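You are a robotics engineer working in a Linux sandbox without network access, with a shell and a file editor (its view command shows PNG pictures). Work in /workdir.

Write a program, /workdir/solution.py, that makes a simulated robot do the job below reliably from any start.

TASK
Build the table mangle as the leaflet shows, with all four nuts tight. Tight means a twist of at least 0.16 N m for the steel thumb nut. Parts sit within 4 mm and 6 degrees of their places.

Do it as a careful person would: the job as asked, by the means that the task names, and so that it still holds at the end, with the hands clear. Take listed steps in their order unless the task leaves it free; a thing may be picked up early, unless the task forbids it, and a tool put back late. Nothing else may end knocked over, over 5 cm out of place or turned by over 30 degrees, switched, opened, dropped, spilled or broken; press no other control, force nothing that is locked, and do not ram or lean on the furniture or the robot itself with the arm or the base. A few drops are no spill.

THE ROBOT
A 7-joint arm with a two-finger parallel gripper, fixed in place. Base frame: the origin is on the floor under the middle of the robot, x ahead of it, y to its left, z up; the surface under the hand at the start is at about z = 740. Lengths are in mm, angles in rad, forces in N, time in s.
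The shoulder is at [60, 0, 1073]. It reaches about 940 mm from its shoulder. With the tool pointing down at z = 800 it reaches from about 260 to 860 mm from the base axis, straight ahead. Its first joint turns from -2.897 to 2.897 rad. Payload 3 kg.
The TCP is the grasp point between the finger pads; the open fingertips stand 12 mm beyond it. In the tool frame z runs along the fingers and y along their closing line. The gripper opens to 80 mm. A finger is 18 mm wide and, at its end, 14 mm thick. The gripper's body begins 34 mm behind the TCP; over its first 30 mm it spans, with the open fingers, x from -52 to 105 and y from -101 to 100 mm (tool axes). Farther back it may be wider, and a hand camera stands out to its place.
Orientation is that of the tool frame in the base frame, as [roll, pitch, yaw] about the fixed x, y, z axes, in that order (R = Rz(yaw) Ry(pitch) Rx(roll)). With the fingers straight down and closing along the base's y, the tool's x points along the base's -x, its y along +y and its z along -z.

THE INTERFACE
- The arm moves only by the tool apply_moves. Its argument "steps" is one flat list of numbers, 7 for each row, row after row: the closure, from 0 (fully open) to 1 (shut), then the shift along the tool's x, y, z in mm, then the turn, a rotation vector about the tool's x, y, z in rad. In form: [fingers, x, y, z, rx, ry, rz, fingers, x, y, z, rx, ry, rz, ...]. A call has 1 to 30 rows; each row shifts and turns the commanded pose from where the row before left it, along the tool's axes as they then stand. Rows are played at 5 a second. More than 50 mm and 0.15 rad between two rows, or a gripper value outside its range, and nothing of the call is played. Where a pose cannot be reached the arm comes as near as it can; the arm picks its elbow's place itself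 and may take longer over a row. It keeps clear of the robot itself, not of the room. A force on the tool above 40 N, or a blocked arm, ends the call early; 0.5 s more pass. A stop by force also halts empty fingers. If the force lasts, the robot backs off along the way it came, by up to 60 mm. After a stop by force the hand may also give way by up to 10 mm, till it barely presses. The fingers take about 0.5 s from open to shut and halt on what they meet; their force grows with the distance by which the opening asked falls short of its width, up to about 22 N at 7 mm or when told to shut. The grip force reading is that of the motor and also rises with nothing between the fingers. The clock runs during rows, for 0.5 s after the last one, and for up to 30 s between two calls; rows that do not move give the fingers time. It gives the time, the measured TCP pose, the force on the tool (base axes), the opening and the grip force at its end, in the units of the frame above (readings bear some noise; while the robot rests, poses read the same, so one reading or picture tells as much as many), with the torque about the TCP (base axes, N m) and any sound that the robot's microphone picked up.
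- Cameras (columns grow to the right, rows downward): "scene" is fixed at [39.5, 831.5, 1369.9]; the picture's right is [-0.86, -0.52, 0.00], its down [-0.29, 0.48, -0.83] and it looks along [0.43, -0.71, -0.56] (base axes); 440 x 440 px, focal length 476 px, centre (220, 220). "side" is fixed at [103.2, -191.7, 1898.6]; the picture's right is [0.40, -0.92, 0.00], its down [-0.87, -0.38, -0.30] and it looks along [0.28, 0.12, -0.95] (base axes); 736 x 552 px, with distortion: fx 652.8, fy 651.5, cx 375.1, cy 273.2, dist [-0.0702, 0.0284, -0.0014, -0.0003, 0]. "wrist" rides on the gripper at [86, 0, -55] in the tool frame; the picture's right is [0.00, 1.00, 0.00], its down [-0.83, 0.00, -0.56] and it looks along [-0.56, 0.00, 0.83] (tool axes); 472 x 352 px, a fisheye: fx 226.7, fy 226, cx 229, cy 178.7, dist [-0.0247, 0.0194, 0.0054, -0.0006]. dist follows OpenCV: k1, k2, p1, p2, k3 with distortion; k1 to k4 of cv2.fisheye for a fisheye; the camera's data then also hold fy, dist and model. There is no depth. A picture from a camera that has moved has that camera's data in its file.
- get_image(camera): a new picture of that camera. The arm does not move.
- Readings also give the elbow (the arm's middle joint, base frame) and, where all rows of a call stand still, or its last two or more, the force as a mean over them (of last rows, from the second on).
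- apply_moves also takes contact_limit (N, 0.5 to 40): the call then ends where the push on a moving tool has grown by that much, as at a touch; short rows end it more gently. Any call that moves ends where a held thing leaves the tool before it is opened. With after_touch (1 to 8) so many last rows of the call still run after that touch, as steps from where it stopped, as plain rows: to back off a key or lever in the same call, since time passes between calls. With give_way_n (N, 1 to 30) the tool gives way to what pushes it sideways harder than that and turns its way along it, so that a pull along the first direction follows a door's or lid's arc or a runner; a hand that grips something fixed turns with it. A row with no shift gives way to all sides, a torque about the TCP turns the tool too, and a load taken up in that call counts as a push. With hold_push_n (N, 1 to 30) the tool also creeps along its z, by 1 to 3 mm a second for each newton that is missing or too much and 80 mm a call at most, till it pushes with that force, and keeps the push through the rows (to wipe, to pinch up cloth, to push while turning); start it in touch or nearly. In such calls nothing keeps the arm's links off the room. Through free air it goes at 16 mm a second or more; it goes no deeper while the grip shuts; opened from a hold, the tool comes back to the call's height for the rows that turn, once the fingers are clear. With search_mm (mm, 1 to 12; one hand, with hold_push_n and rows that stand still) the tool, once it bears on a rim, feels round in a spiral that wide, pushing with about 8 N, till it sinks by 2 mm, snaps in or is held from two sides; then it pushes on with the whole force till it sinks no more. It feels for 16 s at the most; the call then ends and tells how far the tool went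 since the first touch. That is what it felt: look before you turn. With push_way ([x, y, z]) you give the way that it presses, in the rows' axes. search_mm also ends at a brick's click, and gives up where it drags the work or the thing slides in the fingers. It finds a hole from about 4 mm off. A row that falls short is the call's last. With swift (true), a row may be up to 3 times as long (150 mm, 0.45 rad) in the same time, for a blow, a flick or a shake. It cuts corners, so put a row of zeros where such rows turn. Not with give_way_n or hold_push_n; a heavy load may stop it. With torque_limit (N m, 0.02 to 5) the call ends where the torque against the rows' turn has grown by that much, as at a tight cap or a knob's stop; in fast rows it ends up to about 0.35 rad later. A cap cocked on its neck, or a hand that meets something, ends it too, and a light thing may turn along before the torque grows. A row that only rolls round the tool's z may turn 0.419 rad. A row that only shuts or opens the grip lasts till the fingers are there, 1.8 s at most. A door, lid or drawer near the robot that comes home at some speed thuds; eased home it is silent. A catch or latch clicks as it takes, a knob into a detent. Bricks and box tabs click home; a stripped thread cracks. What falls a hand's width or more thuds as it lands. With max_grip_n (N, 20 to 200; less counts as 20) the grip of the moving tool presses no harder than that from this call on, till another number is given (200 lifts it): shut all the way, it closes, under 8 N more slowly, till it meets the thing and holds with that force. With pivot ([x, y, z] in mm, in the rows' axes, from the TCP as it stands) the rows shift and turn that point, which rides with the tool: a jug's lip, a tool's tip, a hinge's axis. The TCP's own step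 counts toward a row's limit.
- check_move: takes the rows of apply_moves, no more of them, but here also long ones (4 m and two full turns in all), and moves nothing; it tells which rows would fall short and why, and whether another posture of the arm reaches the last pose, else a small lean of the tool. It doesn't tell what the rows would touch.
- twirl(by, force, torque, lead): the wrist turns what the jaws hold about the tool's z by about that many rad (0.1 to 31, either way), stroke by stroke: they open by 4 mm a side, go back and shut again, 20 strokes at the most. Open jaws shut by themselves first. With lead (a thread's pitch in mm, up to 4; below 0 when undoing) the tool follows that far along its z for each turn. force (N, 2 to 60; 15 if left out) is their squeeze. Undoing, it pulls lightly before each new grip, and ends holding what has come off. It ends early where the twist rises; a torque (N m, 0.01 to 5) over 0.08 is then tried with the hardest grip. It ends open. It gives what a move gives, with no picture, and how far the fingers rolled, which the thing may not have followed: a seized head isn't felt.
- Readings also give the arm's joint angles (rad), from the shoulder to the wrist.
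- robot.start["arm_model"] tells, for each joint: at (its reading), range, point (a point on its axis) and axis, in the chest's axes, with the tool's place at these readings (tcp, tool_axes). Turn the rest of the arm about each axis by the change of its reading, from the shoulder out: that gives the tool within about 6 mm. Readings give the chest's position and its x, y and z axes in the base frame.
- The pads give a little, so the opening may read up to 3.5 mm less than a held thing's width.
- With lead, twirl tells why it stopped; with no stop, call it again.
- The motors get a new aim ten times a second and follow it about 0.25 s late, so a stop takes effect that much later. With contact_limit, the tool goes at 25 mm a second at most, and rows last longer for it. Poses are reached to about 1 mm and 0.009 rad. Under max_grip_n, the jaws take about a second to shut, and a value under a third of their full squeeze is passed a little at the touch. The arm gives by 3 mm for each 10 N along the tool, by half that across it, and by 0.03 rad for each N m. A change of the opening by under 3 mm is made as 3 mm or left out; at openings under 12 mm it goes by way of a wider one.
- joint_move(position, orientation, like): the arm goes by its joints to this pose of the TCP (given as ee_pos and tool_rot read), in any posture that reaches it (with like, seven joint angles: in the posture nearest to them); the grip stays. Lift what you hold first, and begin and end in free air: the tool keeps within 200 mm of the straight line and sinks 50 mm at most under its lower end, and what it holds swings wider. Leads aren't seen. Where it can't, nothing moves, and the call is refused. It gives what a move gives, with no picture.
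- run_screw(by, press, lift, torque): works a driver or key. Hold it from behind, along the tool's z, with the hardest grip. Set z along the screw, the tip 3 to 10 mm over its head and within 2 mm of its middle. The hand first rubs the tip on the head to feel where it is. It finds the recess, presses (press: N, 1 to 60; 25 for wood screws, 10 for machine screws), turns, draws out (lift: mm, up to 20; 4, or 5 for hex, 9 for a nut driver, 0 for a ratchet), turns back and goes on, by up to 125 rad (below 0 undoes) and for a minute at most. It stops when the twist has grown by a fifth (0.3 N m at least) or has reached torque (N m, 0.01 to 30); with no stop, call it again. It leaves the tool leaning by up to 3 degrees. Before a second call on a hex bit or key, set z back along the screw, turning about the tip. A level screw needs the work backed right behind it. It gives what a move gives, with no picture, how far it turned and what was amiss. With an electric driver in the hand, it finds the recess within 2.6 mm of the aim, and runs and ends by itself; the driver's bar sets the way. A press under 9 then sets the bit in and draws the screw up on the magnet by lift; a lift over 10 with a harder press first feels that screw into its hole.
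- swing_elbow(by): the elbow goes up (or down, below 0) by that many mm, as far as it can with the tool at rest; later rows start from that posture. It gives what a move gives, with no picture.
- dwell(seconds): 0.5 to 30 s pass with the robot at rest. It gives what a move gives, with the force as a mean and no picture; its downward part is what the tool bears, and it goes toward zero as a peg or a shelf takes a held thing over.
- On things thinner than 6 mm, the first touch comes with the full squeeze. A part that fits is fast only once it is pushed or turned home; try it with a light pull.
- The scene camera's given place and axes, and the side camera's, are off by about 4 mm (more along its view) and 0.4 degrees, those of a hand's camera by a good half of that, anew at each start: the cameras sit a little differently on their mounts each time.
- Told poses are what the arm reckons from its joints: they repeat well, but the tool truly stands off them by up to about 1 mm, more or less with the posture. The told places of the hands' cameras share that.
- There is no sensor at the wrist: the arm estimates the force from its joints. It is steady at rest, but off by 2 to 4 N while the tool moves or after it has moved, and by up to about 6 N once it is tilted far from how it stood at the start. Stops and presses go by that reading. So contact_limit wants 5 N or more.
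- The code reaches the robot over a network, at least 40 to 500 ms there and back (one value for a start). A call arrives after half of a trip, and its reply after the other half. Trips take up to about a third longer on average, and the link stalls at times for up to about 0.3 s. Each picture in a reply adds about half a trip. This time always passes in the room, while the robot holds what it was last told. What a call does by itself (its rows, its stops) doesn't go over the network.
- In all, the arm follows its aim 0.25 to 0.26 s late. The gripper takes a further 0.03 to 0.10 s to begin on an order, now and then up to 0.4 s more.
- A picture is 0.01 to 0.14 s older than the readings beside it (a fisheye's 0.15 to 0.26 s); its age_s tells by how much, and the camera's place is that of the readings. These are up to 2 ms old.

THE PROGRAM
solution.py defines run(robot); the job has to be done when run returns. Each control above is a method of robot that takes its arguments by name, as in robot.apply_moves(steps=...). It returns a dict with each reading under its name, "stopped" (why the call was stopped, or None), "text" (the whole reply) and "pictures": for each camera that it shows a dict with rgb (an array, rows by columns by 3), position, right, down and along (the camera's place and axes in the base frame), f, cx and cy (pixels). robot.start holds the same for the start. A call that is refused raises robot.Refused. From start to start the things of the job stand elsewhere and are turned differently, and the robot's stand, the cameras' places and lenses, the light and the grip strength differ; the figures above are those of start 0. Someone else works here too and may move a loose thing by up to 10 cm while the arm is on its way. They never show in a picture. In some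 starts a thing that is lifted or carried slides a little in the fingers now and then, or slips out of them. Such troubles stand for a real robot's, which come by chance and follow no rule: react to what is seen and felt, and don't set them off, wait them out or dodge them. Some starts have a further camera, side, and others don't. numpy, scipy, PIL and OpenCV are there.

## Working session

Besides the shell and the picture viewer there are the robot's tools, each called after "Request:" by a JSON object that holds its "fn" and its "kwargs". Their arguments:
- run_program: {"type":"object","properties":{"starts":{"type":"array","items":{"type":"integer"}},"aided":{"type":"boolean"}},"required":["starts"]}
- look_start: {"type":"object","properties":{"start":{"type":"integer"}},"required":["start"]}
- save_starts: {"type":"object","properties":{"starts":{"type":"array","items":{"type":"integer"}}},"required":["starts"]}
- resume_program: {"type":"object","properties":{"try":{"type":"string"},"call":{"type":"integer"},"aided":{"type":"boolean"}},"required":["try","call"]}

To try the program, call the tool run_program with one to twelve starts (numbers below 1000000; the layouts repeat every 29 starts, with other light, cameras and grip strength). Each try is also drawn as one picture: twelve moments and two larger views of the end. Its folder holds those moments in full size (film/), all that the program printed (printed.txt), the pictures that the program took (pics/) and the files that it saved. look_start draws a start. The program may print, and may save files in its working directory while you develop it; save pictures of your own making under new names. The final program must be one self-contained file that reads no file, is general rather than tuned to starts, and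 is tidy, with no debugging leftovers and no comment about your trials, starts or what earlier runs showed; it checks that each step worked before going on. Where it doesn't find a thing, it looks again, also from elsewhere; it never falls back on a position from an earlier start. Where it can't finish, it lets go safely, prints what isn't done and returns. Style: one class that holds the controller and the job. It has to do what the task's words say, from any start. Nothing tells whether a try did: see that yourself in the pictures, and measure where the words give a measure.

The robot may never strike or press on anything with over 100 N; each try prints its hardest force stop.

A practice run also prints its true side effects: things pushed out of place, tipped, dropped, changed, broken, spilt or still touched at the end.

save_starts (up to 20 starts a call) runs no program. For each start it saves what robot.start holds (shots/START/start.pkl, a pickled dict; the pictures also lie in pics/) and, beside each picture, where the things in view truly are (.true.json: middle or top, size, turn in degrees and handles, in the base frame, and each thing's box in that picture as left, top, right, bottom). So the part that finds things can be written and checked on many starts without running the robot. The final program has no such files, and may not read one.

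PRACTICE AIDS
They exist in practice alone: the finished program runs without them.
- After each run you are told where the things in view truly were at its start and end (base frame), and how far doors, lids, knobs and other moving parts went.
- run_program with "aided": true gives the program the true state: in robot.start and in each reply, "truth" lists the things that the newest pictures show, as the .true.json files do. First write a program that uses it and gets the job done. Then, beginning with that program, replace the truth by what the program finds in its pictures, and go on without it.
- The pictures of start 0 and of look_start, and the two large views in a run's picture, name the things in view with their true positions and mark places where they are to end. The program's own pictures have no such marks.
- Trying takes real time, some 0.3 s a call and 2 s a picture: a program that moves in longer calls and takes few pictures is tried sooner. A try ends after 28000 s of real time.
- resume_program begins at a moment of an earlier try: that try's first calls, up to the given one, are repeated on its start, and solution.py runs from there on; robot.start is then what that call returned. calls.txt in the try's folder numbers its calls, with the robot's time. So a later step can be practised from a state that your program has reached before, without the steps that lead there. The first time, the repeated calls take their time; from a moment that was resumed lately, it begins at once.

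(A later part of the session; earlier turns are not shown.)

```bash
cd /workdir; wc -l dev/src/*.py; cat dev/src/g_job.py
```

```text
  208 dev/src/a_geometry.py
  153 dev/src/b_models.py
  164 dev/src/c_vision.py
  265 dev/src/d_detect.py
  178 dev/src/e_arm.py
  167 dev/src/f_grips.py
  739 dev/src/g_job.py
 1874 total


# ---------------------------------------------------------------- the job

def is_at(T, place):
    return T is not None and (np.array(gap_between(T, place)) < (3, 4 * DEG)).all()


class Setback(Exception):
    """Something went wrong that a fresh look and another try may mend."""


class MangleBuilder:
    def __init__(self, robot):
        self.robot = robot
        self.bias = np.zeros(3)  # of the tool's told place against the camera's
        self.read(robot.start)
        self.aim = self.tool
        self.closure = max(0.0, 1 - self.opening / 80)
        self.mount = np.eye(4)
        self.base = None
        self.fixed = []  # fixtures, and parts that are built in
        self.loose = []
        self.held = None  # its pose is in the tool's frame
        self.lost = []  # places where something went missing
        self.outline = None  # the stretch of table that the kit was laid out on
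        self.left = list(STEPS)
        self.unconfirmed = False  # whether the last of the fixed parts is yet to be seen on its seat

    # ------------------------------------------------------------ moving

    def read(self, reply):
        self.reply = reply
        self.tool = pose(reply["ee_pos"] - self.bias, Rotation.from_euler("xyz", reply["tool_rot"]).as_matrix())
        self.opening, self.joints = reply["gripper_width"], np.array(reply["joint angles"])

    def rows(self, poses):
        steps = [inv(last) @ T for last, T in zip([self.aim] + poses, poses)]
        return [float(value) for step in steps for value in (self.closure, *step[:3, 3], *rotvec(step[:3, :3]))]

    def play(self, poses, **options):
        """Moves through the poses. Returns False where a touch ends the move; any other stop is a setback."""
        for chunk in batches(poses, 30):
            start = self.aim
            self.read(self.robot.apply_moves(steps=self.rows(chunk), **options))
            stop = self.reply["stopped"] or next((key for key in self.reply if key.startswith("out of reach")), None)
            log('play', len(chunk), options, stop, self.tool[:3, 3], (self.tool[:3,3]-chunk[-1][:3,3]), self.opening, self.reply['wrist_force'], *[l for l in self.reply['text'].split('\n') if 'heard' in l])
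            if stop and "row's line" in stop:
                self.aim = min(line(start, chunk[-1], 0.1), key=lambda T: gap_between(T, self.tool)[0])
                return False
            if stop:
                self.aim = self.tool
                if "left the tool" in stop:
                    self.lose_hold()
                raise Setback(stop)
            self.aim = chunk[-1]
        return True

    def trim(self):
        """In free air, half of what the arm misses its aim by is taken to be lasting."""
        self.aim = between(self.aim, self.tool, 0.5)

    def go(self, goal, pace, limit=None):
        """Moves straight to a pose, `pace` mm a row. With a limit it returns False at a touch of that force."""
        return self.play(line(self.aim, goal, pace, 0.05) + [goal], **({"contact_limit": limit} if limit else {}))

    def settle(self, goal):
        """Takes the tool to a pose close by and trims off what it misses that pose by."""
        for _ in range(3):
            self.go(goal, 8)
            self.trim()
            distance, angle = gap_between(self.tool, goal)
            if distance < 0.7 and angle < 0.007:
                break

    def open_to(self, opening, **options):
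        closure = float(np.clip(1 - opening / 80, 0, 1))
        if abs(closure - self.closure) > 0.01:
            self.closure = closure
            self.play([self.aim] * 3, **options)

    def obstacles(self, but=None):
        return solids_of([thing for thing in self.fixed + self.loose if thing is not but])

    def mover(self):
        solids = [hand(round(self.opening))]
        return joined(solids + [solids_of([self.held])] if self.held else solids)

    def travel(self, goal):
        """Goes to a pose round all known things. Returns False, short of it, where there is no way."""
        if not self.held and abs(self.joints[2]) > 0.7:
            self.unwind()
        return self.follow_route(goal) or self.unwind() and self.follow_route(goal)

    def unwind(self):
        """The arm's posture creeps from move to move. High over the table, this sets it back in one plane."""
        bearing = to_polar(self.aim)[0]
        home = from_polar((bearing, 470, 1060, np.pi, 0, 0))[0]
        wound = np.abs(self.joints[[2, 4]]).max() > (2.0 if self.held else 0.25)
        if not wound or not (self.follow_route(home) or self.edge_upward()):
            return False
        self.read(self.robot.joint_move(position=(home[:3, 3] + self.bias).tolist(), like=[float(bearing), -0.2, 0, 2.35, 0, 1.0, 0],
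                                        orientation=Rotation.from_matrix(home[:3, :3]).as_euler("xyz").tolist()))
        log('unwound', self.joints, self.tool[:3, 3] - home[:3, 3], self.reply['stopped'])
        self.aim = self.tool
        return True

    def edge_upward(self):
        """With the wrist at the end of its range, rises by whatever steps the arm can make. Returns whether it got high."""
        while self.aim[2, 3] < 1050:
            outward = unit((self.aim[:3, 3] - SHOULDER) * (1, 1, 0))
            goals = [pose(self.aim[:3, 3] + 25 * Z + out * outward, rot(np.cross(outward, Z) * lean * DEG) @ self.aim[:3, :3])
                     for lean in (0, 4, 8, -4, 14) for out in (0, -12, 12)]
            room = room_at(np.array([self.aim] + goals), self.mover(), self.obstacles())
            goal = next((T for T, left in zip(goals, room[1:]) if left >= min(room[0], 12) and self.in_reach([T])), None)
            log('edge', room[0], goal is not None, self.joints)
            if goal is None:
                break
            self.go(goal, 10)
        return self.aim[2, 3] > 990

    def in_reach(self, poses):
        return "would fall short" not in self.robot.check_move(steps=self.rows(poses))

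    def follow_route(self, goal):
        route = plan_route(self.aim, goal, self.mover(), self.obstacles(), self.held is not None)
        if route is None:
            log('no route')
            return False
        for chunk in batches(paced(self.aim, route, 28 if self.held else 42) + [goal] * 2, 30):
            if not self.in_reach(chunk):
                log('would fall short')
                return False
            self.play(chunk)
        self.trim()
        return True

    def withdraw(self):
        """Lifts the hand straight up till it has room, as far as the arm can."""
        poses = np.array([shifted(self.aim, Z * by) for by in np.arange(10, 150, 5.0)])
        room = np.where(spare_reach(poses) > 0, room_at(poses, self.mover(), self.obstacles()), -99)
        with suppress(Setback):
            self.go(poses[np.argmax(np.minimum(room, 16))], 7)

    # ------------------------------------------------------------ seeing

    def look(self):
        picture = self.robot.get_image(camera="wrist")["pictures"]["wrist"]
        tool = camera_pose(picture) @ inv(LENS)
        drift = (self.tool - tool)[:3, 3]
        self.bias, self.tool, self.aim = self.bias + drift, shifted(self.tool, -drift), shifted(self.aim, -drift)
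        view = make_view(picture, solids_at(joined([fingers(round(self.opening)), PALM]), tool))
        view.tool, view.pose = tool, view.told @ self.mount
        return view if self.base is None else sort_colours(view, self.base)

    def look_at(self, point, distance, spin=np.pi):
        """A list of one view of the point, or an empty one where the hand cannot get to see it."""
        self.open_to(80)
        for T in vantages(point, distance, self.obstacles(), spin)[:5]:
            if self.travel(T):
                return [self.look()]
        return []

    def over_base(self, x, y, z, direction, lean=(0, 0)):
        return self.base @ pose((x, y, z), rot(np.multiply((*lean, 0), DEG)) @ pointing_down(direction * DEG))

    def locate_base(self):
        """Finds the base, and from views all round it how the hand's camera sits on its mount."""
        views = [make_view(picture) for name, picture in self.robot.start["pictures"].items() if name in ("scene", "wrist")]
        self.fixed = [Record(kind="base", pose=pose((2000, 0, 0)))]
        for bearing in (None, 0, 0.7, -0.7, 1.4, -1.4):
            if bearing is not None and self.travel(from_polar((bearing, 480, 1075, np.pi, 0, 0))[0]):
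                views.append(self.look())
            self.base = find_base(views)
            if self.base is not None and self.calibrate():
                return
        raise Setback("the base was not found")

    def calibrate(self):
        self.fixed = [Record(kind="base", pose=self.base)]
        if not self.travel(self.over_base(-20, 0, 300, 180)):
            return False
        first = self.look()
        self.base = find_base([first])
        result = self.base is not None and fit(SHAPES["base"], self.base, [first], (8, 8, 0, 0, 0, 0.03), search=10)
        log('base', result)
        if not result or result.score < 0.35:
            return False
        self.base = self.fixed[0].pose = result.pose
        views = []
        for direction, lean in ((180, (0, 18)), (180, (0, -15)), (180, (18, 0)), (180, (-18, 0)), (110, (0, 0)), (180, (0, 0)),
                                (230, (0, 0)), (280, (0, 0)), (330, (0, 0))):
            T = self.over_base(-10, 0, 205, direction, lean)
            if spare_reach(T)[0] > 10 and self.travel(T):
                views.append(self.look())
        result = fit_mount(self.base, self.mount, views)
        log('calibrated', len(views), result.score, result.pose[:3, 3], heading(result.pose) / DEG, result.mount[:3, 3], rotvec(result.mount[:3, :3]) / DEG)
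        if result.score < 0.45:
            return False
        self.base, self.mount = result.pose, result.mount
        self.fixed = [Record(kind="base", pose=self.base)]
        for view in [first] + views:
            view.pose = view.told @ self.mount
            sort_colours(view, self.base)
        leaflet = find_leaflet([first] + views, self.base)
        log('leaflet', leaflet and (leaflet.score, (inv(self.base) @ leaflet.pose)[:3, 3]))
        if leaflet:
            self.fixed.append(Record(kind="leaflet", pose=leaflet.pose))
        return True

    def missing(self, kind):
        return sum(seat.kind == kind for seat in self.left) - sum(thing.kind == kind for thing in self.loose + [self.held] if thing)

    def take_stock(self, views, tumbled=False):
        """Forgets loose parts that the views show to be gone, and adds those that they show anew."""
        for thing in list(self.loose):
            shape, others = SHAPES[thing.kind], [other for other in self.fixed + self.loose if other is not thing]
            near = [view for view in views if np.linalg.norm(view.pose[:3, 3] - thing.pose[:3, 3]) < 380]
            match, sighted = outline_match(shape, thing.pose[None], near, [evidence(view, shape.colour, others) for view in near])
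            if sighted[0] > 0.5 and match[0] < -0.3 and refine(thing.kind, thing.pose, near, others).score < 0.6:
                log('gone', thing.kind, match, sighted)
                self.forget(thing)
        for kind in SHAPES:
            while self.missing(kind) > 0:
                found = [find_part(kind, views, self.fixed + self.loose, aslant) for aslant in (False, True)[:1 + tumbled]]
                best = max(filter(None, found), key=lambda result: result.merit - 0.1 * result.tumbled, default=None)
                if best is None:
                    break
                log('found', kind, '%.2f' % best.merit, best.tumbled, best.pose[:3, 3], best.pose[2, :3])
                self.add_loose(kind, best.pose, best.tumbled)

    def add_loose(self, kind, T, tumbled=False):
        self.loose.append(Record(kind=kind, pose=righted(SHAPES[kind], T), tumbled=tumbled, tried=[], checked=False))
        if kind == "crank roller" and not tumbled and abs(T[2, 3] - TABLE - RACK_HEIGHT) < 4:
            self.fixed = [thing for thing in self.fixed if thing.kind != "rack"] + [Record(kind="rack", pose=self.loose[-1].pose)]

    def forget(self, thing):
        self.loose = [other for other in self.loose if other is not thing]
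        self.lost.append(thing.pose[:3, 3])

    def survey(self, kinds, enough):
        """Looks the table over, from up to three sides, till `enough` holds for what is missing of each kind."""
        for spin, distance in ((180, 320), (300, 270), (90, 270)):
            if all(enough(kind) for kind in kinds):
                return
            views = []
            for x, y in ((-150, 160), (-150, 460), (90, 460), (90, 160), (90, -160), (90, -460), (-150, -460), (-150, -160)):
                views += self.look_at(moved(self.base, (x, y, 0)), distance, spin * DEG)
            self.take_stock(views)

    def take_inventory(self):
        self.survey(SHAPES, lambda kind: not self.missing(kind))
        points = np.concatenate([moved(thing.pose, SHAPES[thing.kind].hull) for thing in self.fixed[:1] + self.loose])
        self.outline = ConvexHull(points[:, :2]).equations

    def search(self, kind):
        """Looks for missing parts of this kind: where things went missing, then all over the table."""
        while self.lost and self.missing(kind):
            point, views = self.lost.pop() * (1, 1, 0) + TABLE * Z, []
            for spin in (180, 270, 90, 360):
                views += self.look_at(point, 260, spin * DEG)
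                if len(views) > 1 and self.missing(kind):
                    self.take_stock(views, tumbled=True)
                if not self.missing(kind):
                    break
        self.survey([kind], lambda kind: any(thing.kind == kind for thing in self.loose))

    # ------------------------------------------------------------ taking and laying down

    def grips(self, thing, choices):
        """The usable ones of a loose part's grips, less those that have failed."""
        grips = usable_grips(choices(SHAPES[thing.kind], thing.pose), self.obstacles(thing))
        return [grip for grip in grips if all(np.dot(gap_between(grip.tool, T), (1, 40)) > 4 for T in thing.tried)]

    def take(self, thing, grip):
        """Comes in over a loose part, looks at it again, grips it and lifts it. Returns False if it cannot get there."""
        shape = SHAPES[thing.kind]
        log('TAKE', thing.kind, (inv(self.base) @ thing.pose)[:3, 3], 'w', grip.width, grip.opening, 'lean %.0f' % np.degrees(np.arccos(min(1, -grip.tool[2, 2]))), 'cost %.1f' % grip.cost)
        thing.tried.append(grip.tool)
        self.open_to(grip.opening)
        if not (self.travel(backed(grip.tool, HOVER)) and self.in_reach(line(self.aim, grip.tool, 10))):
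            return False
< truncated lines 291-445 >
...lf.take(*option) for option in sorted(options, key=lambda option: option[1].cost)):
                return
            if not (any(map(self.move_aside, things)) or any(map(self.make_room, things))):
                break
        for thing in things:
            self.forget(thing)
        raise Setback(f"the {kind} cannot be taken up")

    # ------------------------------------------------------------ building

    def aim_at(self, seat, height):
        """Brings the held part this high over its seat and looks. Returns the tool's pose for the part on its seat."""
        shape = SHAPES[self.held.kind]
        self.held.pose = righted(shape, self.held.pose, -Z)
        place = inv(self.base) @ seat_for(shape, self.base @ seat.pose, self.held.pose)
        goal = shifted(self.base @ place @ inv(self.held.pose), Z * height)
        if gap_between(self.aim, goal)[0] > 15 and not self.travel(goal):
            raise Setback(f"no way to the base with the {seat.kind}")
        view = self.look()
        self.measure_hold(view)
        others = solids_of(self.fixed[1:] + [Record(kind=seat.kind, pose=view.tool @ self.held.pose)])
        result = fit(SHAPES["base"], self.base, [view], (0.7, 0.7, 0.3, 0, 0, 0.002), others=others)
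        log('  base %.2f n%d' % (result.score, result.count), (result.pose @ place)[:3, 3] - (self.base @ place)[:3, 3])
        return (result.pose if result.score > 0.4 else self.base) @ place @ inv(self.held.pose)

    def let_go_height(self, goal):
        """How far over the goal the hand has to stop, lest its opened fingers touch the mangle."""
        heights = np.arange(0, 40, 1.0)
        opening = round(2 * SHAPES[self.held.kind].half[1] + 7)
        room = clearance(fingers(opening), [shifted(goal, Z * height) for height in heights], solids_of(self.fixed))
        return heights[room < 0.5].max(initial=-1) + 1

    def held_bottom(self):
        """The height of the held part's underside over the table."""
        return (self.tool @ self.held.pose)[2, 3] - SHAPES[self.held.kind].half[2] - TABLE

    def feel_round(self):
        """Presses lightly and feels round in a spiral till the held part sinks in."""
        self.read(self.robot.apply_moves(steps=self.rows([self.aim] * 3), hold_push_n=8, search_mm=4))
        log('  feel', self.reply['stopped'], self.tool[:3, 3] - self.aim[:3, 3], self.reply.get('the tool went since the first touch'))
        self.aim = self.tool
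        self.check_hold()

    def feel_past(self, edge):
        """Returns whether feeling round takes the held part past an edge at this height."""
        self.feel_round()
        return self.held_bottom() < edge - 4

    def thread(self, seat):
        """Brings the held part down over the tips of its rods. Returns the tool's pose for the part on its seat."""
        entry = ROD_TOP - seat.pose[2, 3] + SHAPES[seat.kind].half[2]
        for _ in range(3):
            goal = self.aim_at(seat, entry + 18)
            self.settle(shifted(goal, Z * (entry + 3)))
            if self.go(shifted(goal, Z * (entry - 6)), 1, 8):
                return goal
            self.check_hold()
            if self.feel_past(ROD_TOP):
                return pose((*self.tool[:2, 3], goal[2, 3]), goal[:3, :3])
            self.go(shifted(goal, Z * (entry + 18)), 4)
        raise Setback(f"the {seat.kind} does not go on its rods")

    def put_on_rods(self, seat):
        goal = self.thread(seat)
        height = max(self.let_go_height(goal), TABLE + ROD_TOP - ROD_ROOM - goal[2, 3])
        log('  let go at', height)
        if not self.go(shifted(goal, Z * height), 2.5, 12) and self.held_bottom() > ROD_LEDGE - 4 and self.feel_past(ROD_LEDGE):
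            self.go(pose((*self.tool[:2, 3], goal[2, 3] + height), goal[:3, :3]), 2.5, 12)
        self.check_hold()
        self.let_go(3.5)

    def lower_between_rods(self, seat):
        entry = ROD_TOP + 18 - seat.pose[2, 3] + SHAPES[seat.kind].half[2]
        goal = self.aim_at(seat, entry)
        self.settle(shifted(goal, Z * entry))
        if not self.go(shifted(goal, Z * 33), 3, 12):
            raise Setback(f"the {seat.kind} met something above its seat")

    def lay_pan(self, seat):
        """Presses the pan down between its guides, and lets go once no corner of it rides on one."""
        self.lower_between_rods(seat)
        shape, shift = SHAPES[seat.kind], np.zeros(3)
        for _ in range(5):
            goal = shifted(self.aim_at(seat, 33), shift)
            self.settle(shifted(goal, Z * 30))
            self.go(shifted(goal, Z * (self.let_go_height(goal) - 1)), 1.5, 10)
            if self.held_bottom() > PLATE + 5:
                self.feel_round()
                self.go(shifted(self.aim, -2 * Z), 1, 10)
            self.measure_hold(self.look())
            T = self.tool @ self.held.pose
            log('  laid pan', self.tool[:3, 3] - goal[:3, 3], self.held_bottom() - PLATE, T[2, :2] / DEG)
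            fully_down = self.tool[2, 3] - TABLE < seat.pose[2, 3] + shape.grip[2] + 1.3  # never so if the pan slid in the fingers
            if fully_down or self.held_bottom() + np.abs(T[2, :2]) @ shape.half[:2] < PLATE + 4:
                return self.let_go(3.5)
            shift -= T[:3, 0] * np.clip(50 * T[2, 0], -1.7, 1.7)  # away from the end that is higher
            self.go(shifted(goal, Z * 33), 4)
        raise Setback("the drip pan does not sink into its seat")

    def lay_roller(self, seat):
        """Lowers a roller's axle into the notches of its bearings."""
        self.lower_between_rods(seat)
        for attempt in range(3):
            goal = self.aim_at(seat, 33)
            height = self.let_go_height(goal)
            low_enough = goal[2, 3] + height + 7
            self.settle(shifted(goal, Z * 30))
            self.go(shifted(goal, Z * height), 1.5, 10)
            log('  laid at', height, self.tool[:3, 3] - goal[:3, 3])
            if attempt and self.tool[2, 3] > low_enough:
                self.feel_round()
            if self.tool[2, 3] < low_enough:
                self.check_hold()
                return self.let_go(3.5)
            self.go(shifted(goal, Z * 33), 4)
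        raise Setback(f"the {seat.kind} does not sink into its notches")

    def screw_on(self, seat):
        goal = self.thread(seat)
        self.go(shifted(goal, Z * (THREAD_LENGTH - 1)), 0.7, 8)
        self.check_hold()
        self.held = None
        self.tighten()
        log('  nut height', self.tool[2, 3] - goal[2, 3])

    def tighten(self):
        """Turns the nut between the fingers down till it is tight."""
        for torque in NUT_TORQUES:
            self.read(self.robot.twirl(by=22, force=15, torque=torque, lead=NUT_PITCH))
            log('twirl', self.reply['stopped'], self.tool[:3, 3], self.opening, [l for l in self.reply['text'].split('\n') if 'rolled' in l or 'heard' in l])
            self.aim, self.closure = self.tool, 1 - self.opening / 80
            if "torque asked for" in (self.reply["stopped"] or ""):
                return
        raise Setback("the nut does not come tight")

    def hook_on(self, seat):
        """Hooks the board on its pegs aslant, as the roller leaves no room for a finger behind it."""
        goal = self.aim_at(seat, 125)
        pivot = self.base @ pose((PEG_X, 0, PEG_TOP))
        board = inv(pivot) @ shifted(goal @ self.held.pose, Z * (PEG_TOP - seat.pose[2, 3] + SHAPES[seat.kind].half[2]))
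        held = self.held

        def aslant(*steps):
            """Tool poses from the board's slant in degrees and its place in front of and over the pegs."""
            return [pivot @ pose((-out, 0, up), rot(-Y * slant * DEG)) @ board @ inv(held.pose) for slant, out, up in steps]

        if not self.play(paced(self.aim, aslant((0, 22, 90), (0, 22, 28), (24, 4, 10)), 4, 0.05), contact_limit=12):
            raise Setback("the board met something above its pegs")
        self.measure_hold(self.look())
        self.settle(*aslant((24, 3, 7)))
        way = aslant((24, 0, 2), (24, 0, 0), (23, 0, -1.5), (22, 0, -3), (20, 0, -4), (18, 0, -5))
        self.play(paced(self.aim, way, 1, 0.02), contact_limit=12)
        self.check_hold()
        self.let_go(2)
        self.go(backed(self.aim, 16), 4)
        way = paced(self.aim, aslant((0, 22, 28), (0, 22, 60)), 4, 0.05)
        if self.in_reach(way[:30]):
            self.play(way)

    # ------------------------------------------------------------ checking

    def inspect(self, seat):
        """Looks at a seat, from up to three sides. Returns the pose of the part on it or above it, or None."""
        shape, place = SHAPES[seat.kind], self.base @ seat.pose
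        x, y, z = seat.pose[:3, 3]
        others, views, found = solids_of(self.fixed[:-1]), [], None
        free = shape.form in ("pan", "roller")
        spread = (1 + free, 1 + 2 * free, 3, 0.03 * (shape.half[0] > 50), 0.03 + 0.1 * (shape.form == "board"), 0.015 * free)
        rises = np.arange(0, 25 if shape.half[0] > 50 else ROD_TOP - z + shape.half[2] + 5, 6)
        starts = [place @ pose((slip, 0, rise)) for rise in rises for slip in (0, -4, 4, -8, 8, -13, 13)[:1 + 6 * free]]
        self.open_to(80)
        for stand in ((min(x, 0) - 55, 0.4 * y, 235, 180), (x, y + 50, 235, 90), (x, y - 50, 235, 270)):
            if self.travel(self.over_base(*stand)):
                views.append(self.look())
                fits = [fit(shape, start, views, spread, self.base[:3, :3], others) for start in starts]
                best = max(fits, key=lambda result: result.score + 0.05 * (result is fits[0]))
                log('  seat %.2f first %.2f rest %.2f' % (best.score, fits[0].score, max(f.score for f in fits[2:])), 'n%d' % best.count, (inv(self.base) @ best.pose)[:3, 3] - seat.pose[:3, 3], '%.1f deg' % (gap_between(best.pose, place)[1] / DEG), 'match %.1f' % outline_match(shape, best.pose[None], views, [evidence(view, shape.colour, self.fixed[:-1]) for view in views])[0][0])
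                found = best.pose if best.score > 0.45 else None
                if is_at(found, place):
                    break
        if not views:
            raise Setback("no way to look at the mangle")
        return found

    def come_down(self, point, opening, limit):
        """Lowers the empty hand, between the rods if need be, to a point of the base's frame or to a touch."""
        self.open_to(opening)
        above = self.over_base(*point[:2], max(point[2], ROD_TOP) + 30, 180)
        if not self.travel(above):
            raise Setback("no way to the mangle")
        self.settle(above)
        return self.go(self.over_base(*point, 180), 2.5, limit)

    def press_down(self, seat):
        """Nudges a part that has caught on its rods or pegs down to its seat."""
        shape = SHAPES[seat.kind]
        self.come_down(seat.pose[:3, 3] + (-9 * (shape.form == "board"), 0, shape.half[2] + FINGERTIP), 13, 15)
        self.withdraw()

    def tighten_at(self, T):
        """Grips the nut at T and turns it tight."""
        if not self.come_down(moved(inv(self.base), T[:3, 3]) + SHAPES["thumb nut"].grip + Z, 36, 10):
            raise Setback("the fingers met something at a nut")
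        self.tighten()
        self.withdraw()

    def confirm(self, seat):
        """Makes sure that the part that was last let go is on its seat, or else counts it as loose again."""
        shape, place = SHAPES[seat.kind], self.base @ seat.pose
        self.withdraw()
        for _ in range(4):
            T = self.inspect(seat)
            if is_at(T, place):
                return
            if T is None or shape.form in ("pan", "roller"):
                break
            if seat.kind == "thumb nut":
                self.tighten_at(T)
            else:
                self.press_down(seat)
        self.fixed.pop()
        self.unconfirmed = False
        if T is None:
            self.lost.append(place[:3, 3])
        else:
            self.add_loose(seat.kind, shifted(T, Z * max(0, place[2, 3] - T[2, 3])), True)
        raise Setback(f"the {seat.kind} is not on its seat")

    # ------------------------------------------------------------ the whole job

    def install(self, seat):
        self.clear_the_way()
        self.fetch(seat.kind)
        ways = {"pan": self.lay_pan, "roller": self.lay_roller, "board": self.hook_on}
        way = self.screw_on if seat.kind == "thumb nut" else ways.get(SHAPES[seat.kind].form, self.put_on_rods)
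        try:
            way(seat)
        except Setback:  # a part that slips out right over its seat may well have come to rest on it
            log('setback in install')
            if self.held or np.linalg.norm((self.tool - self.base @ seat.pose)[:2, 3]) > 65:
                raise
        self.fixed.append(Record(kind=seat.kind, pose=self.base @ seat.pose))
        self.unconfirmed = True

    def build(self, seat):
        if not self.unconfirmed:
            self.install(seat)
        self.confirm(seat)
        self.unconfirmed = False
        self.left.pop(0)

    def recover(self):
        """Backs off, and lays down what the hand still holds."""
        self.withdraw()
        if self.held:
            self.lay_aside(self.tool[:3, 3])

    def put_down(self):
        """The last resort for a held part: it is lowered till it rests on something, and let go."""
        if self.held:
            with suppress(Setback):
                self.go(shifted(self.aim, -Z * self.held_bottom()), 2, 8)
        if self.held:
            self.let_go()
            self.withdraw()

    def stand_clear(self):
        if self.base is not None:
            self.travel(self.over_base(-120, 0, 300, 180))

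    def persist(self, action, *details):
        """Does an action, and after a setback tries it again, several times."""
        for attempt in range(10):
            try:
                if attempt:
                    self.recover()
                return action(*details)
            except (Setback, self.robot.Refused) as setback:
                log('SETBACK', setback)
                trouble = setback
        raise Setback(trouble)

    def run(self):
        try:
            self.persist(self.locate_base)
            self.persist(self.take_inventory)
            for seat in STEPS:
                log('STEP', len(STEPS) - len(self.left), seat.kind, 'clock', self.reply['clock'])
                if seat.kind == "feed board":  # each nut may have eased its neighbour
                    for nut in [thing for thing in self.fixed if thing.kind == "thumb nut"]:
                        self.persist(self.tighten_at, nut.pose)
                self.persist(self.build, seat)
            log('Done')
        except Setback as setback:
            print(f"Gave up: {setback}.")
            print("Not built in:", ", ".join(seat.kind for seat in self.left))
        for action in (self.recover, self.put_down, self.stand_clear):
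            with suppress(Setback, self.robot.Refused):
                action()


def run(robot):
    MangleBuilder(robot).run()
```

```bash
cd /workdir; sed -n 280,450p dev/src/g_job.py
```

```text
        self.open_to(grip.opening)
        if not (self.travel(backed(grip.tool, HOVER)) and self.in_reach(line(self.aim, grip.tool, 10))):
            return False
        view = self.look()
        self.take_stock([view])
        others = [other for other in self.fixed + self.loose if other is not thing]
        result = refine(thing.kind, thing.pose, [view], others, thing.tumbled)
        log('hover', '%.2f %.2f' % (result.merit, result.score), result.pose[:3, 3] - thing.pose[:3, 3])
        if result.score < 0.4 or all(other is not thing for other in self.loose):
            self.forget(thing)
            raise Setback(f"the {thing.kind} is not where it was")
        tool = result.pose @ inv(thing.pose) @ grip.tool
        thing.pose = result.pose
        if gap_between(tool, grip.tool)[1] > 1:
            thing.tried = []
            raise Setback(f"the {thing.kind} lies another way round")
        room, spare = approach_room(tool[None], grip.opening, solids_of(others))
        if room[0] < 1 or spare[0] < 0:
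            raise Setback(f"no room round the {thing.kind}")
        self.settle(backed(tool, 38))
        if not self.go(backed(tool, 5), 4, 12):
            raise Setback(f"the fingers met something at the {thing.kind}")
        self.go(tool, 1.5, 10)
        with suppress(Setback):  # the opening tells whether the grip holds
            self.open_to(0, max_grip_n=20 if thing.kind == "red buffer" else 200)
        if not -0.3 * grip.width < self.opening - grip.width < 2:
            self.open_to(grip.opening)
            raise Setback(f"the grip missed the {thing.kind}")
        in_hand = inv(self.tool) @ thing.pose
        in_hand[:3, 3] -= Y * (in_hand[1, 3] - (inv(tool) @ thing.pose)[1, 3])
        self.loose = [other for other in self.loose if other is not thing]
        self.held = Record(kind=thing.kind, pose=in_hand, width=self.opening, opening=grip.opening)
        self.go(backed(tool, 30), 8)
        self.check_hold()
        return True

    def lose_hold(self):
        if self.held:
            self.held = None
            self.lost.append(self.tool[:3, 3])

    def check_hold(self):
        if self.held is None or abs(self.opening - self.held.width) > 4:
            self.lose_hold()
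            raise Setback("the part slipped out")

    def measure_hold(self, view):
        """Finds from a view how the held part sits in the fingers. It may have slid, most likely downward."""
        self.check_hold()
        shape, start = SHAPES[self.held.kind], view.tool @ self.held.pose
        large = shape.form != "collar"  # one view does not tell how far off a small part is
        turn = 0.015 if shape.half[0] > 50 else 0.03 * large
        still, slid = (np.array((large * scale, 0.6, scale, 0.004, turn * scale, 0.004)) for scale in (0.7, 4))
        best = fit(shape, start, [view], still, view.tool[:3, :3])
        log('  hold %.2f n%d' % (best.score, best.count), (inv(view.tool) @ best.pose)[:3, 3] - self.held.pose[:3, 3], rotvec((inv(view.tool) @ best.pose)[:3, :3] @ self.held.pose[:3, :3].T) / DEG)
        deepest = FINGERTIP - 2.5 + shape.half[2] * (shape.form != "roller")
        for drop in np.arange(0, max(deepest - self.held.pose[2, 3], 1), 7):
            result = fit(shape, shifted(start, -Z * drop), [view], slid, view.tool[:3, :3], search=16)
            log('  slid %.2f n%d' % (result.score, result.count), (inv(view.tool) @ result.pose)[:3, 3] - self.held.pose[:3, 3], rotvec((inv(view.tool) @ result.pose)[:3, :3] @ self.held.pose[:3, :3].T) / DEG)
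            if result.score > best.score + 0.05 and (inv(view.tool) @ result.pose)[2, 3] < deepest:
                best = result
            if best.score > 0.55:
                break
        if best.score < 0.25:
            raise Setback(f"the {self.held.kind} sits badly in the fingers")
        self.held.pose = inv(view.tool) @ best.pose

    def solids_before(self, kind):
        """All that will stand on the table when the last part of this kind is due."""
        last = max(i for i, seat in enumerate(STEPS) if seat.kind == kind)
        return solids_of(self.fixed + [Record(kind=seat.kind, pose=self.base @ seat.pose) for seat in STEPS[:last]])

    def places(self, kind, in_hand, opening, near, most_turns, but=None):
        """Poses in which a held part can be laid down on a free stretch of table, the nearest first."""
        shape, obstacles = SHAPES[kind], self.obstacles(but)
        spots = moved(self.base, list(itertools.product(range(-210, 240, 20), range(-540, 560, 20), [0])))[:, :2]
        spots = spots[np.arctan2(spots[:, 1], spots[:, 0] - SHOULDER[0]) < MAST_BEARING]
        spots = spots[np.argsort(np.linalg.norm(spots - near[:2], axis=1))]
        later = joined([obstacles, self.solids_before(kind)])
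        for lay in ways_to_lay(shape, in_hand)[:2]:
            if lay.turns <= most_turns:
                yield from free_places(shape, lay, in_hand, opening, spots, self.outline, obstacles, later)

    def lay_aside(self, near):
        """Lays the held part down near a point, where it is easy to take up again."""
        kind, shape = self.held.kind, SHAPES[self.held.kind]
        for T in itertools.islice(self.places(kind, self.held.pose, self.held.opening, near, 2), 0, 45, 3):
            tool = T @ inv(self.held.pose)
            if self.travel(shifted(tool, Z * 25)) and self.in_reach(line(self.aim, tool, 5)):
                break
        else:
            raise Setback(f"no place to lay the {kind}")
        log('LAY', kind, (inv(self.base) @ T)[:3, 3], T[2, :3])
        self.settle(shifted(tool, Z * 12))
        self.go(tool, 1.5, 10)
        self.check_hold()
        self.let_go()
        if abs(T[2, 2]) > 0.995:
            self.add_loose(kind, pose((*T[:2, 3], 0), rot(Z * heading(T))) @ shape.rests[-(shape.form == "roller")])
        else:
            self.lost.append(T[:3, 3])
        self.go(backed(tool, HOVER), 10)

    def let_go(self, gap=None):
        opening = self.held.opening if gap is None else 2 * SHAPES[self.held.kind].half[1] + 2 * gap
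        self.held = None
        self.open_to(opening)

    def move_aside(self, thing, by=0):
        """Turns a loose part nearer upright, or else moves it to a better place. Returns False if no grip serves."""
        shape = SHAPES[thing.kind]
        options = [(grip, ways_to_lay(shape, inv(grip.tool) @ thing.pose)) for grip in self.grips(thing, other_grips)]
        options = sorted([(grip, lays[0]) for grip, lays in options if lays], key=lambda pair: pair[0].cost + pair[1].cost)
        for turns in range(turns_to_upright(shape, thing.pose) + 1):
            placeless = 0
            for grip in [grip for grip, lay in options if lay.turns == turns][:80]:
                places = self.places(thing.kind, inv(grip.tool) @ thing.pose, grip.opening, thing.pose[:3, 3], turns, thing)
                if next(places, None) is None:
                    placeless += 1
                elif self.take(thing, grip):
                    self.lay_aside(thing.pose[:3, 3] + by)
                    return True
                if placeless > 4:
                    break
        return False

    def clear_the_way(self):
        """Moves loose parts away from the base if the growing mangle would shut them in."""
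        for thing in [thing for thing in self.loose if not thing.checked]:
            shape, later = SHAPES[thing.kind], self.solids_before(thing.kind)
            if usable_grips(building_grips(shape, thing.pose), later, 5):
                thing.checked = True
            elif any(other is thing for other in self.loose):
                grips = usable_grips(other_grips(shape, thing.pose), later, 5)
                thing.checked = any(grip.cost < 7 for grip in grips)
                log('CLEAR', thing.kind, len(grips), thing.checked)
                if not thing.checked and not self.move_aside(thing) and not grips and self.make_room(thing):
                    self.move_aside(thing)

    def make_room(self, thing):
        """Moves a loose part away that hinders the grip on this one. Returns whether it did."""
        shape, others = SHAPES[thing.kind], [other for other in self.loose if other is not thing]
        grips = usable_grips(building_grips(shape, thing.pose) + other_grips(shape, thing.pose), solids_of(self.fixed))
        hindering = [[other for other in others if approach_room(grip.tool[None], grip.opening, solids_of([other]))[0][0] < 3]
                     for grip in grips[:12]]
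        return any(self.move_aside(other, 100 * unit(other.pose[:3, 3] - thing.pose[:3, 3]))
                   for other in min(filter(None, hindering), key=len, default=[]))

    def fetch(self, kind):
        """Takes up a part of this kind with a grip that is fit for building."""
        for _ in range(6):
            if self.missing(kind):
                self.search(kind)
            things = [thing for thing in self.loose if thing.kind == kind]
            if not things:
                raise Setback(f"no {kind} was found")
            options = [(thing, grip) for thing in things for grip in self.grips(thing, building_grips)]
            if any(self.take(*option) for option in sorted(options, key=lambda option: option[1].cost)):
                return
            if not (any(map(self.move_aside, things)) or any(map(self.make_room, things))):
                break
        for thing in things:
            self.forget(thing)
        raise Setback(f"the {kind} cannot be taken up")

    # ------------------------------------------------------------ building

    def aim_at(self, seat, height):
        """Brings the held part this high over its seat and looks. Returns the tool's pose for the part on its seat."""
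        shape = SHAPES[self.held.kind]
        self.held.pose = righted(shape, self.held.pose, -Z)
```

```bash
cd /workdir; cat dev/src/e_arm.py dev/src/f_grips.py
```

```text
# ---------------------------------------------------------------- the arm's reach

SHOULDER = np.array([60.0, 0.0, 1073.0])
UPPER_ARM, FOREARM, FOREARM_KINK = 326.6, 392.8, 12.1 * DEG
WRIST_BACK, WRIST_SIDE = 207.0, 88.0
MAST_BEARING = 108 * DEG  # farther round to the left, the arm comes near the robot's mast
STRETCH, ROLL, LEAST_PITCH = (218.0, 714.0), (-3.60, 2.03), -0.45
FOREARM_SOLIDS = bundle([box((-380, 50), (-55, 55), (-55, 55)), box((-200, 40), (55, 125), (-42, 42))])


def posture(poses):
    """For tool poses: the stretch from shoulder to wrist, about where the last two joints stand, and the forearm's poses.

    The more the tool is in line with the forearm, the less sure is the side on which the wrist will stand, so the
    forearm is given as expected and swung either way."""
    poses = np.asarray(poses).reshape(-1, 4, 4)
    along, back = poses[:, :3, 2], poses[:, :3, 3] - WRIST_BACK * poses[:, :3, 2] - SHOULDER
    outward = unit(back * (1, 1, 0))

    def square(v, axis=along):
        return v - (v * axis).sum(1, keepdims=True) * axis

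    side = unit(square(outward))
    for _ in range(3):
        wrist = back - WRIST_SIDE * side
        stretch = np.linalg.norm(wrist, axis=1)
        bend = np.arccos(np.clip((FOREARM ** 2 + stretch ** 2 - UPPER_ARM ** 2) / (2 * FOREARM * stretch), -1, 1))
        slope = (np.arcsin(wrist[:, 2] / stretch) - bend - FOREARM_KINK)[:, None]
        forearm = unit(wrist * (1, 1, 0)) * np.cos(slope) + Z * np.sin(slope)
        side = unit(square(forearm) * np.sign((forearm * side).sum(1, keepdims=True)) + 0.2 * square(outward))
    roll = np.arctan2((side * poses[:, :3, 1]).sum(1), -(side * poses[:, :3, 0]).sum(1))
    doubt = 0.22 / np.maximum(np.linalg.norm(square(forearm), axis=1, keepdims=True), 0.16)
    frames = np.tile(np.eye(4), (3, len(poses), 1, 1))
    for frame, swing in zip(frames, (0, doubt, -doubt)):
        swung = side * np.cos(swing) + np.cross(along, side) * np.sin(swing)
        left = unit(square(np.cross(swung, along), forearm))
        frame[:, :3] = np.stack([forearm, left, np.cross(forearm, left), back - WRIST_SIDE * swung + SHOULDER], -1)
    return Record(stretch=stretch, pitch=np.arctan2((forearm * side).sum(1), (forearm * along).sum(1)),
                  roll=wrap(roll - np.mean(ROLL)) + np.mean(ROLL), forearm=frames.reshape(-1, 4, 4))


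def spare_reach(poses):
    """How far, roughly in mm, each pose lies inside the arm's reach; below 0 it is out of reach."""
    arm = posture(poses)
    return np.min([arm.stretch - STRETCH[0], STRETCH[1] - arm.stretch,
                   200 * (arm.roll - ROLL[0]), 200 * (ROLL[1] - arm.roll), 100 * (arm.pitch - LEAST_PITCH)], axis=0)


def twist(poses):
    """How far each pose takes the last joint from where it is at ease."""
    return np.abs(posture(poses).roll + 0.4)


def headroom(solids, poses):
    """For each pose, the height of the solids' lowest point over the table."""
    up = poses[:, 2, :3]
    depth = np.abs(np.einsum("pj,sjk->psk", up, solids.R) * solids.half)
    depth = np.where(solids.round, np.hypot(depth[..., 0], depth[..., 1]), depth[..., 0] + depth[..., 1]) + depth[..., 2]
    return np.min(up @ solids.centre.T - depth, 1) + poses[:, 2, 3] - TABLE


def room_at(poses, mover, obstacles):
    """For each tool pose, the least room that the mover and the forearm have."""
    forearm = posture(poses).forearm
    arm = np.minimum(clearance(FOREARM_SOLIDS, forearm, obstacles), headroom(FOREARM_SOLIDS, forearm))
    return np.minimum(clearance(mover, poses, obstacles), arm.reshape(3, -1).min(0))


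def to_polar(T):
    """Bearing and radius from the shoulder, height, the tool's spin from the bearing, and its lean."""
    x, y, _ = T[:3, 3] - SHOULDER
    bearing = np.arctan2(y, x)
    lean = unit(np.cross(-Z, T[:3, 2])) * np.arccos(np.clip(-T[2, 2], -1, 1))
    middle = np.pi - posture(T).roll[0]
    spin = wrap(heading(rot(-lean) @ T[:3, :3]) - bearing - middle) + middle
    return np.r_[bearing, np.hypot(x, y), T[2, 3], spin, (rot(-Z * bearing) @ lean)[:2]]


def from_polar(values):
    values = np.atleast_2d(values)
    bearing, radius, z, spin = values.T[:4]
    poses = np.tile(np.eye(4), (len(values), 1, 1))
    poses[:, :3, :3] = rot(np.outer(bearing, Z)) @ rot(np.c_[values[:, 4:], 0 * z]) @ pointing_down(spin[:, None])
    poses[:, :3, 3] = np.c_[SHOULDER[0] + radius * np.cos(bearing), radius * np.sin(bearing), z]
    return poses


def line(start, goal, stride, turn=0.12):
    """Evenly spaced poses from just after the start to the goal."""
    distance, angle = gap_between(start, goal)
    count = int(max(1, np.ceil(distance / stride), np.ceil(angle / turn)))
    return [between(start, goal, share) for share in np.arange(1, count + 1) / count]


def cheapest_path(cost, lengths, start, goal):
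    """The cheapest way between two cells of a grid of costs whose cells have these lengths, or None."""
    index = np.arange(cost.size).reshape(cost.shape)
    froms, tos, weights = [], [], []
    for step in itertools.product((0, 1), (-1, 0, 1), (-1, 0, 1)):
        here = tuple(slice(max(0, -d), n - max(0, d)) for d, n in zip(step, cost.shape))
        there = tuple(slice(max(0, d), n - max(0, -d)) for d, n in zip(step, cost.shape))
        weight = (cost[here] + cost[there]) * (np.linalg.norm(np.multiply(step, lengths)) + 1e-6)
        open_ = np.isfinite(weight)
        froms.append(index[here][open_])
        tos.append(index[there][open_])
        weights.append(weight[open_])
    graph = csr_matrix((np.concatenate(weights), (np.concatenate(froms), np.concatenate(tos))), (cost.size,) * 2)
    before = csgraph.dijkstra(graph, indices=index[start], return_predecessors=True)[1]
    path = [index[goal]]
    while path[-1] != index[start]:
        if before[path[-1]] < 0:
            return None
        path.append(before[path[-1]])
    return path[::-1]


def plan_route(start, goal, mover, obstacles, laden):
    """Poses that take the tool round the obstacles. A laden hand stays low, so that a slip would do little harm."""
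    a, b = to_polar(start), to_polar(goal)
    b[0] = a[0] + wrap(b[0] - a[0])
    change = b - a
    across = np.hypot(change[0] * max(a[1], b[1]), change[1])
    count = int(max(across / 25, abs(change[2]) / 25, abs(change[3]) / 0.13, np.linalg.norm(change[4:]) / 0.1)) + 1
    rises, swerves = np.arange(-16, 22) * 15.0, np.arange(-4, 5) * 25.0
    ends = (0, 16, 4), (count, 16, 4)
    share = np.linspace(0, 1, count + 1)[:, None]
    for turning in (share, np.minimum(2 * share, 1), np.maximum(2 * share - 1, 0)):
        grid = np.zeros((count + 1, len(rises), len(swerves), 6))
        grid += np.c_[a[:3] + share * change[:3], a[3:] + turning * change[3:]][:, None, None]
        grid[..., 2] += rises[:, None]
        grid[..., 1] += swerves
        cells = grid.reshape(-1, 6)
        poses = from_polar(cells)
        spare = spare_reach(poses)
        room = np.full(len(poses), -1.0)
        lowest = headroom(mover, poses)
        usable = (spare >= min(0, *spare_reach([start, goal])) - 0.1) & (lowest > -3) & (cells[:, 2] < max(1080, a[2], b[2]) + 1)
        room[usable] = room_at(poses[usable], mover, obstacles)
        cost = (1 + 0.4 * (30 - room) + 0.5 * np.maximum(0, (30 if laden else 60) - lowest) + 0.2 * np.maximum(0, 15 - spare)
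                + np.maximum(lowest, 0) / (40 if laden else 600)).reshape(grid.shape[:3])
        room, usable = room.reshape(cost.shape), usable.reshape(cost.shape)
        allowed = usable & (room >= 12)
        for i, level, middle in ends:
            allowed[i, level:, middle] |= usable[i, level:, middle] & (room[i, level:, middle] >= room[i, level, middle] - 0.5)
        path = cheapest_path(np.where(allowed, cost, np.inf), (max(across / count, 10), 15, 25), *ends)
        if path is not None:
            points = cells[path]
            points[1:-1] = (points[:-2] + 2 * points[1:-1] + points[2:]) / 4
            return list(from_polar(points[1:]))
    return None


def paced(start, poses, stride, turn=0.14):
    """The way through the poses, cut into rows of about the given stride and turn."""
    fine = [start]
    for T in poses:
        fine += line(fine[-1], T, stride / 4, turn / 4)
    rows = [start]
    for T, following in zip(fine[1:], fine[2:]):
        distance, angle = gap_between(rows[-1], following)
        if distance > stride or angle > turn:
            rows.append(T)
    return rows[1:] + [fine[-1]]


def vantages(point, distance, obstacles, spin=np.pi):
    """Tool poses from which the hand's camera has the point in mid view; steep looks with a spin near this one first."""
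    x, y, _ = point - SHOULDER
    leans = np.array([(0, 0), (0, 15), (0, -15), (0, 30), (0, -30), (15, 0), (-15, 0)]) * DEG
    values = np.array([(np.arctan2(y, x), 0, 0, turn, *lean) for turn in np.arange(90, 361, 30) * DEG for lean in leans])
    poses = from_polar(values)
    sight = poses[:, :3, :3] @ unit((-0.42, 0, 1))
    poses[:, :3, 3] = point - distance * sight - poses[:, :3, :3] @ LENS[:3, 3]
    cost = np.arccos(-sight[:, 2]) + 0.4 * np.linalg.norm(values[:, 4:], axis=1) + 0.3 * np.abs(values[:, 3] - spin)
    good = (spare_reach(poses) > 15) & (room_at(poses, hand(80), obstacles) > 20) & (headroom(hand(80), poses) > 60)
    return [poses[i] for i in np.argsort(cost) if good[i]]


# ---------------------------------------------------------------- grips

HOVER = 60.0  # the hand comes in straight along its fingers from this far
SKIM = 1.6  # the fingertips stay this far over what a part lies on
LEANS = (0, 15, -15, 27, -27, 37, -37, 46, -46, 60, -60)
TURNED_OVER = pose(R=rot(X * np.pi))
HALF_TURNS = [pose(), pose(R=rot(Z * np.pi))]


def backed(T, by):
    return T @ pose((0, 0, -by))


def righted(shape, T, up=Z):
    """The same part at the same place, its frame chosen as upright as its symmetry allows."""
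    if shape.form == "roller":
        y = unit(np.cross(up, T[:3, 0]))
        return pose(T[:3, 3], np.c_[T[:3, 0], y, np.cross(T[:3, 0], y)])
    return T @ TURNED_OVER if shape.either_way_up and T[:3, 2] @ up < 0 else T


def building_grips(shape, T):
    """The grips with which a part lying at T can be built in."""
    if T[2, 2] < 0.97:
        return []
    turns = [(half, 0) for half in HALF_TURNS]
    if shape.form == "collar":
        turns = [(pose(R=rot(Z * angle)), 0) for angle in np.arange(0, 360, 7.5) * DEG]
    elif shape.form == "roller":
        turns = [(half @ pose(R=rot(X * roll * DEG)), abs(roll) / 8) for half in HALF_TURNS for roll in (0, -12, 12, -24, 24)]
    elif shape.half[0] > 50:
        turns = [(half @ pose(X * along), along / 8) for half in HALF_TURNS for along in (0, 18, 36)]
    return [Record(tool=T @ turn @ pose(shape.grip, pointing_down(0)), width=2 * shape.half[1], cost=cost)
            for turn, cost in turns]


def closing_lines(shape, T):
    """The directions across which the fingers can take a part, with its widths there."""
    axes = T[:3, :3].T
    if shape.form == "roller":
        return [(rot(axes[0] * roll * DEG) @ axes[1], 2 * shape.half[1]) for roll in (0, -20, 20)]
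    if shape.form == "collar":
        across = [axes.T @ out for out in ring(48)[:24]] if abs(axes[2, 2]) > 0.9 else [unit(np.cross(Z, axes[2]))]
        lines = [(way, 2 * shape.half[0]) for way in across] + [(axes[2], 2 * shape.half[2])]
    else:
        lines = [(way, 2 * half) for way, half in zip(axes, shape.half) if half < 39]
    return [(way, width) for way, width in lines if abs(way[2]) < 0.6]


def other_grips(shape, T):
    """Grips that only serve to move a part: leaning ones, off-centre ones, shallow ones and those by the ends."""
    hull = moved(T, shape.hull) - T[:3, 3]
    floor, grips = max(0, headroom(shape.solids, T[None])[0]) * (shape.form != "roller"), []
    for (way, width), side in itertools.product(closing_lines(shape, T), SIDES):
        y = side * way
        x = unit(np.cross(Z, y))
        up, length = np.cross(y, x), np.abs(T[:3, :3].T @ x) @ shape.half
        top = 0 if shape.form == "roller" else np.max(hull @ up)
        for lean, along in itertools.product(LEANS, (0, 0.35, -0.35, 0.65, -0.65) if length > 30 else (0,)):
            tool = pose(T[:3, 3] + along * length * x + max(top - 14, 0) * up, np.c_[x, y, -up] @ rot(Y * lean * DEG))
            tips = headroom(fingers(round(width)), tool[None])[0]
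            rises = [max(0, floor + SKIM - tips, SKIM - headroom(hand(80), tool[None])[0])]
            highest = T[2, 3] - TABLE + top * up[2] - 7 - tips
            if shape.form == "bar" and (abs(along) > 0.5 or width > 70) and highest > rises[0] + 4:
                rises.append(highest)
            cost = abs(lean) / 10 + abs(along) * length / 15 + 3 * (width > 70) + 8 * abs(y[2])
            grips += [Record(tool=shifted(tool, Z * rise), width=width, cost=cost + rise / 5)
                      for rise in rises if rise <= max(highest, 0) + 1e-6]
    return grips


def approach_room(tools, opening, obstacles):
    """For each tool pose, the least room and the least spare reach on the straight way in."""
    poses = np.concatenate([backed(tools, by) for by in (2.5, 15, 30, 45, HOVER)])
    spare = spare_reach(poses).reshape(5, -1).min(0)
    return room_at(poses, hand(opening), obstacles).reshape(5, -1).min(0), spare


def usable_grips(grips, obstacles, least_room=2.5):
    """Those grips that the arm can get to, each with the opening to come in with; the best first."""
    usable = []
    for width in {grip.width for grip in grips}:
        left = [grip for grip in grips if grip.width == width]
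        for gap in (7, 3.5):
            opening = round(min(width + 2 * gap, 80))
            room, spare = approach_room(np.array([grip.tool for grip in left]), opening, obstacles) if left else ([], [])
            for grip, r, s in zip(left, room, spare):
                if r >= least_room and s > 4:
                    cost = grip.cost + 0.6 * max(0, 9 - r) + 0.15 * max(0, 20 - s) + 0.4 * twist(grip.tool)[0] + (gap < 5)
                    usable.append(Record(**{**vars(grip), "cost": cost}, opening=opening))
            left = [grip for grip, r, s in zip(left, room, spare) if r < 8 and s > 4]
    return sorted(usable, key=lambda grip: grip.cost)


def turns_to_upright(shape, T):
    """How many quarter turns a part lying roughly like T is from upright."""
    up = righted(shape, T)[2, 2]
    return 0 if up > 0.75 else 1 if up > -0.75 else 2


def on_table(shape, R):
    """The pose over the origin in which a part with this orientation touches the table."""
    T = pose(R=R)
    return shifted(T, -Z * headroom(shape.solids, T[None])[0])


def ways_to_lay(shape, in_hand):
    """Poses, above the origin, in which the hand can lay down a part that it holds; the best first.

    Each comes with the pose in which the part comes to rest, and with its cost. A part that cannot be turned far
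    enough is let go aslant, to tip the rest of the way."""
    way, options = in_hand[1, :3], []
    if shape.form == "roller":
        in_hand = righted(shape, in_hand, -Z)
        ups = [Z]
    elif shape.form == "collar" and abs(way[2]) < 0.3:
        ups = [sign * axis for axis in (Z, unit(np.cross(Z, way))) for sign in SIDES]
    else:
        ups = [sign * axis for axis in np.eye(3) for sign in SIDES if abs(axis @ way) < 0.3]
    for up, short in itertools.product(ups, (0, 9, -9, 18, -18)):
        y = unit(in_hand[1, :3] - (in_hand[1, :3] @ up) * up)
        level = np.array([np.cross(y, up), y, up])
        T = on_table(shape, rot(Y * short * DEG) @ level)
        tool = T @ inv(in_hand)
        lean = np.arccos(np.clip(-tool[2, 2], -1, 1)) / DEG
        if lean < 62 and (short == 0 or lean > 20):
            fall = max(0, SKIM - 0.5 - headroom(hand(40), tool[None])[0])
            turns = turns_to_upright(shape, T)
            options += [Record(pose=shifted(T, Z * fall), rest=on_table(shape, level), turns=turns,
                               cost=100 * turns + abs(short) / 3 + fall + lean / 10)] * int(fall < 7)
    return sorted(options, key=lambda option: option.cost)


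def onward_grips(shape, T):
    """The grips that bring a part lying at T a step nearer to being built in."""
    turns = turns_to_upright(shape, T)
    if not turns:
        return building_grips(shape, T)
    return [grip for grip in other_grips(shape, T) if any(lay.turns < turns for lay in ways_to_lay(shape, inv(grip.tool) @ T))]


def free_places(shape, lay, in_hand, opening, spots, outline, obstacles, later):
    """Poses at the spots, within an outline, where the hand can lay a part down and take it up again among `later` solids."""
    spins = np.array([pose(R=rot(Z * turn)) for turn in np.arange(0, 360, 30) * DEG])
    overhang = (shape.hull @ np.swapaxes((spins @ lay.pose)[:, :2, :3], 1, 2) @ outline[:, :2].T).max(1) + outline[:, 2]
    onward = onward_grips(shape, lay.rest)
    margin = 22 if np.allclose(lay.pose[:3, :3], lay.rest[:3, :3]) else 30
    for spot in spots if onward else ():
        moves = pose((*spot, 0)) @ spins[(overhang + outline[:, :2] @ spot < 0).all(1)]
        moves = moves[clearance(shape.solids, moves @ lay.pose, obstacles) >= margin]
        if len(moves):
            tools = moves @ lay.pose @ inv(in_hand)
            room, spare = approach_room(tools, opening, obstacles)
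            for i in np.argsort(twist(tools)):
                if room[i] > 8 and spare[i] > 30 and usable_grips(
                        [Record(**{**vars(grip), "tool": moves[i] @ grip.tool}) for grip in onward], later, 8):
                    yield moves[i] @ lay.pose


def seat_for(shape, seat, in_hand):
    """The part's pose on its seat, turned by its symmetry to suit the hand that holds it."""
    choices = [seat @ half for half in HALF_TURNS[:1 if shape is SHAPES["crank roller"] else 2]]
    if shape.form == "collar":
        choices = [seat @ half @ pose(R=rot(Z * heading(inv(in_hand))).T) for half in HALF_TURNS]
    return min(choices, key=lambda T: twist(T @ inv(in_hand))[0])
```

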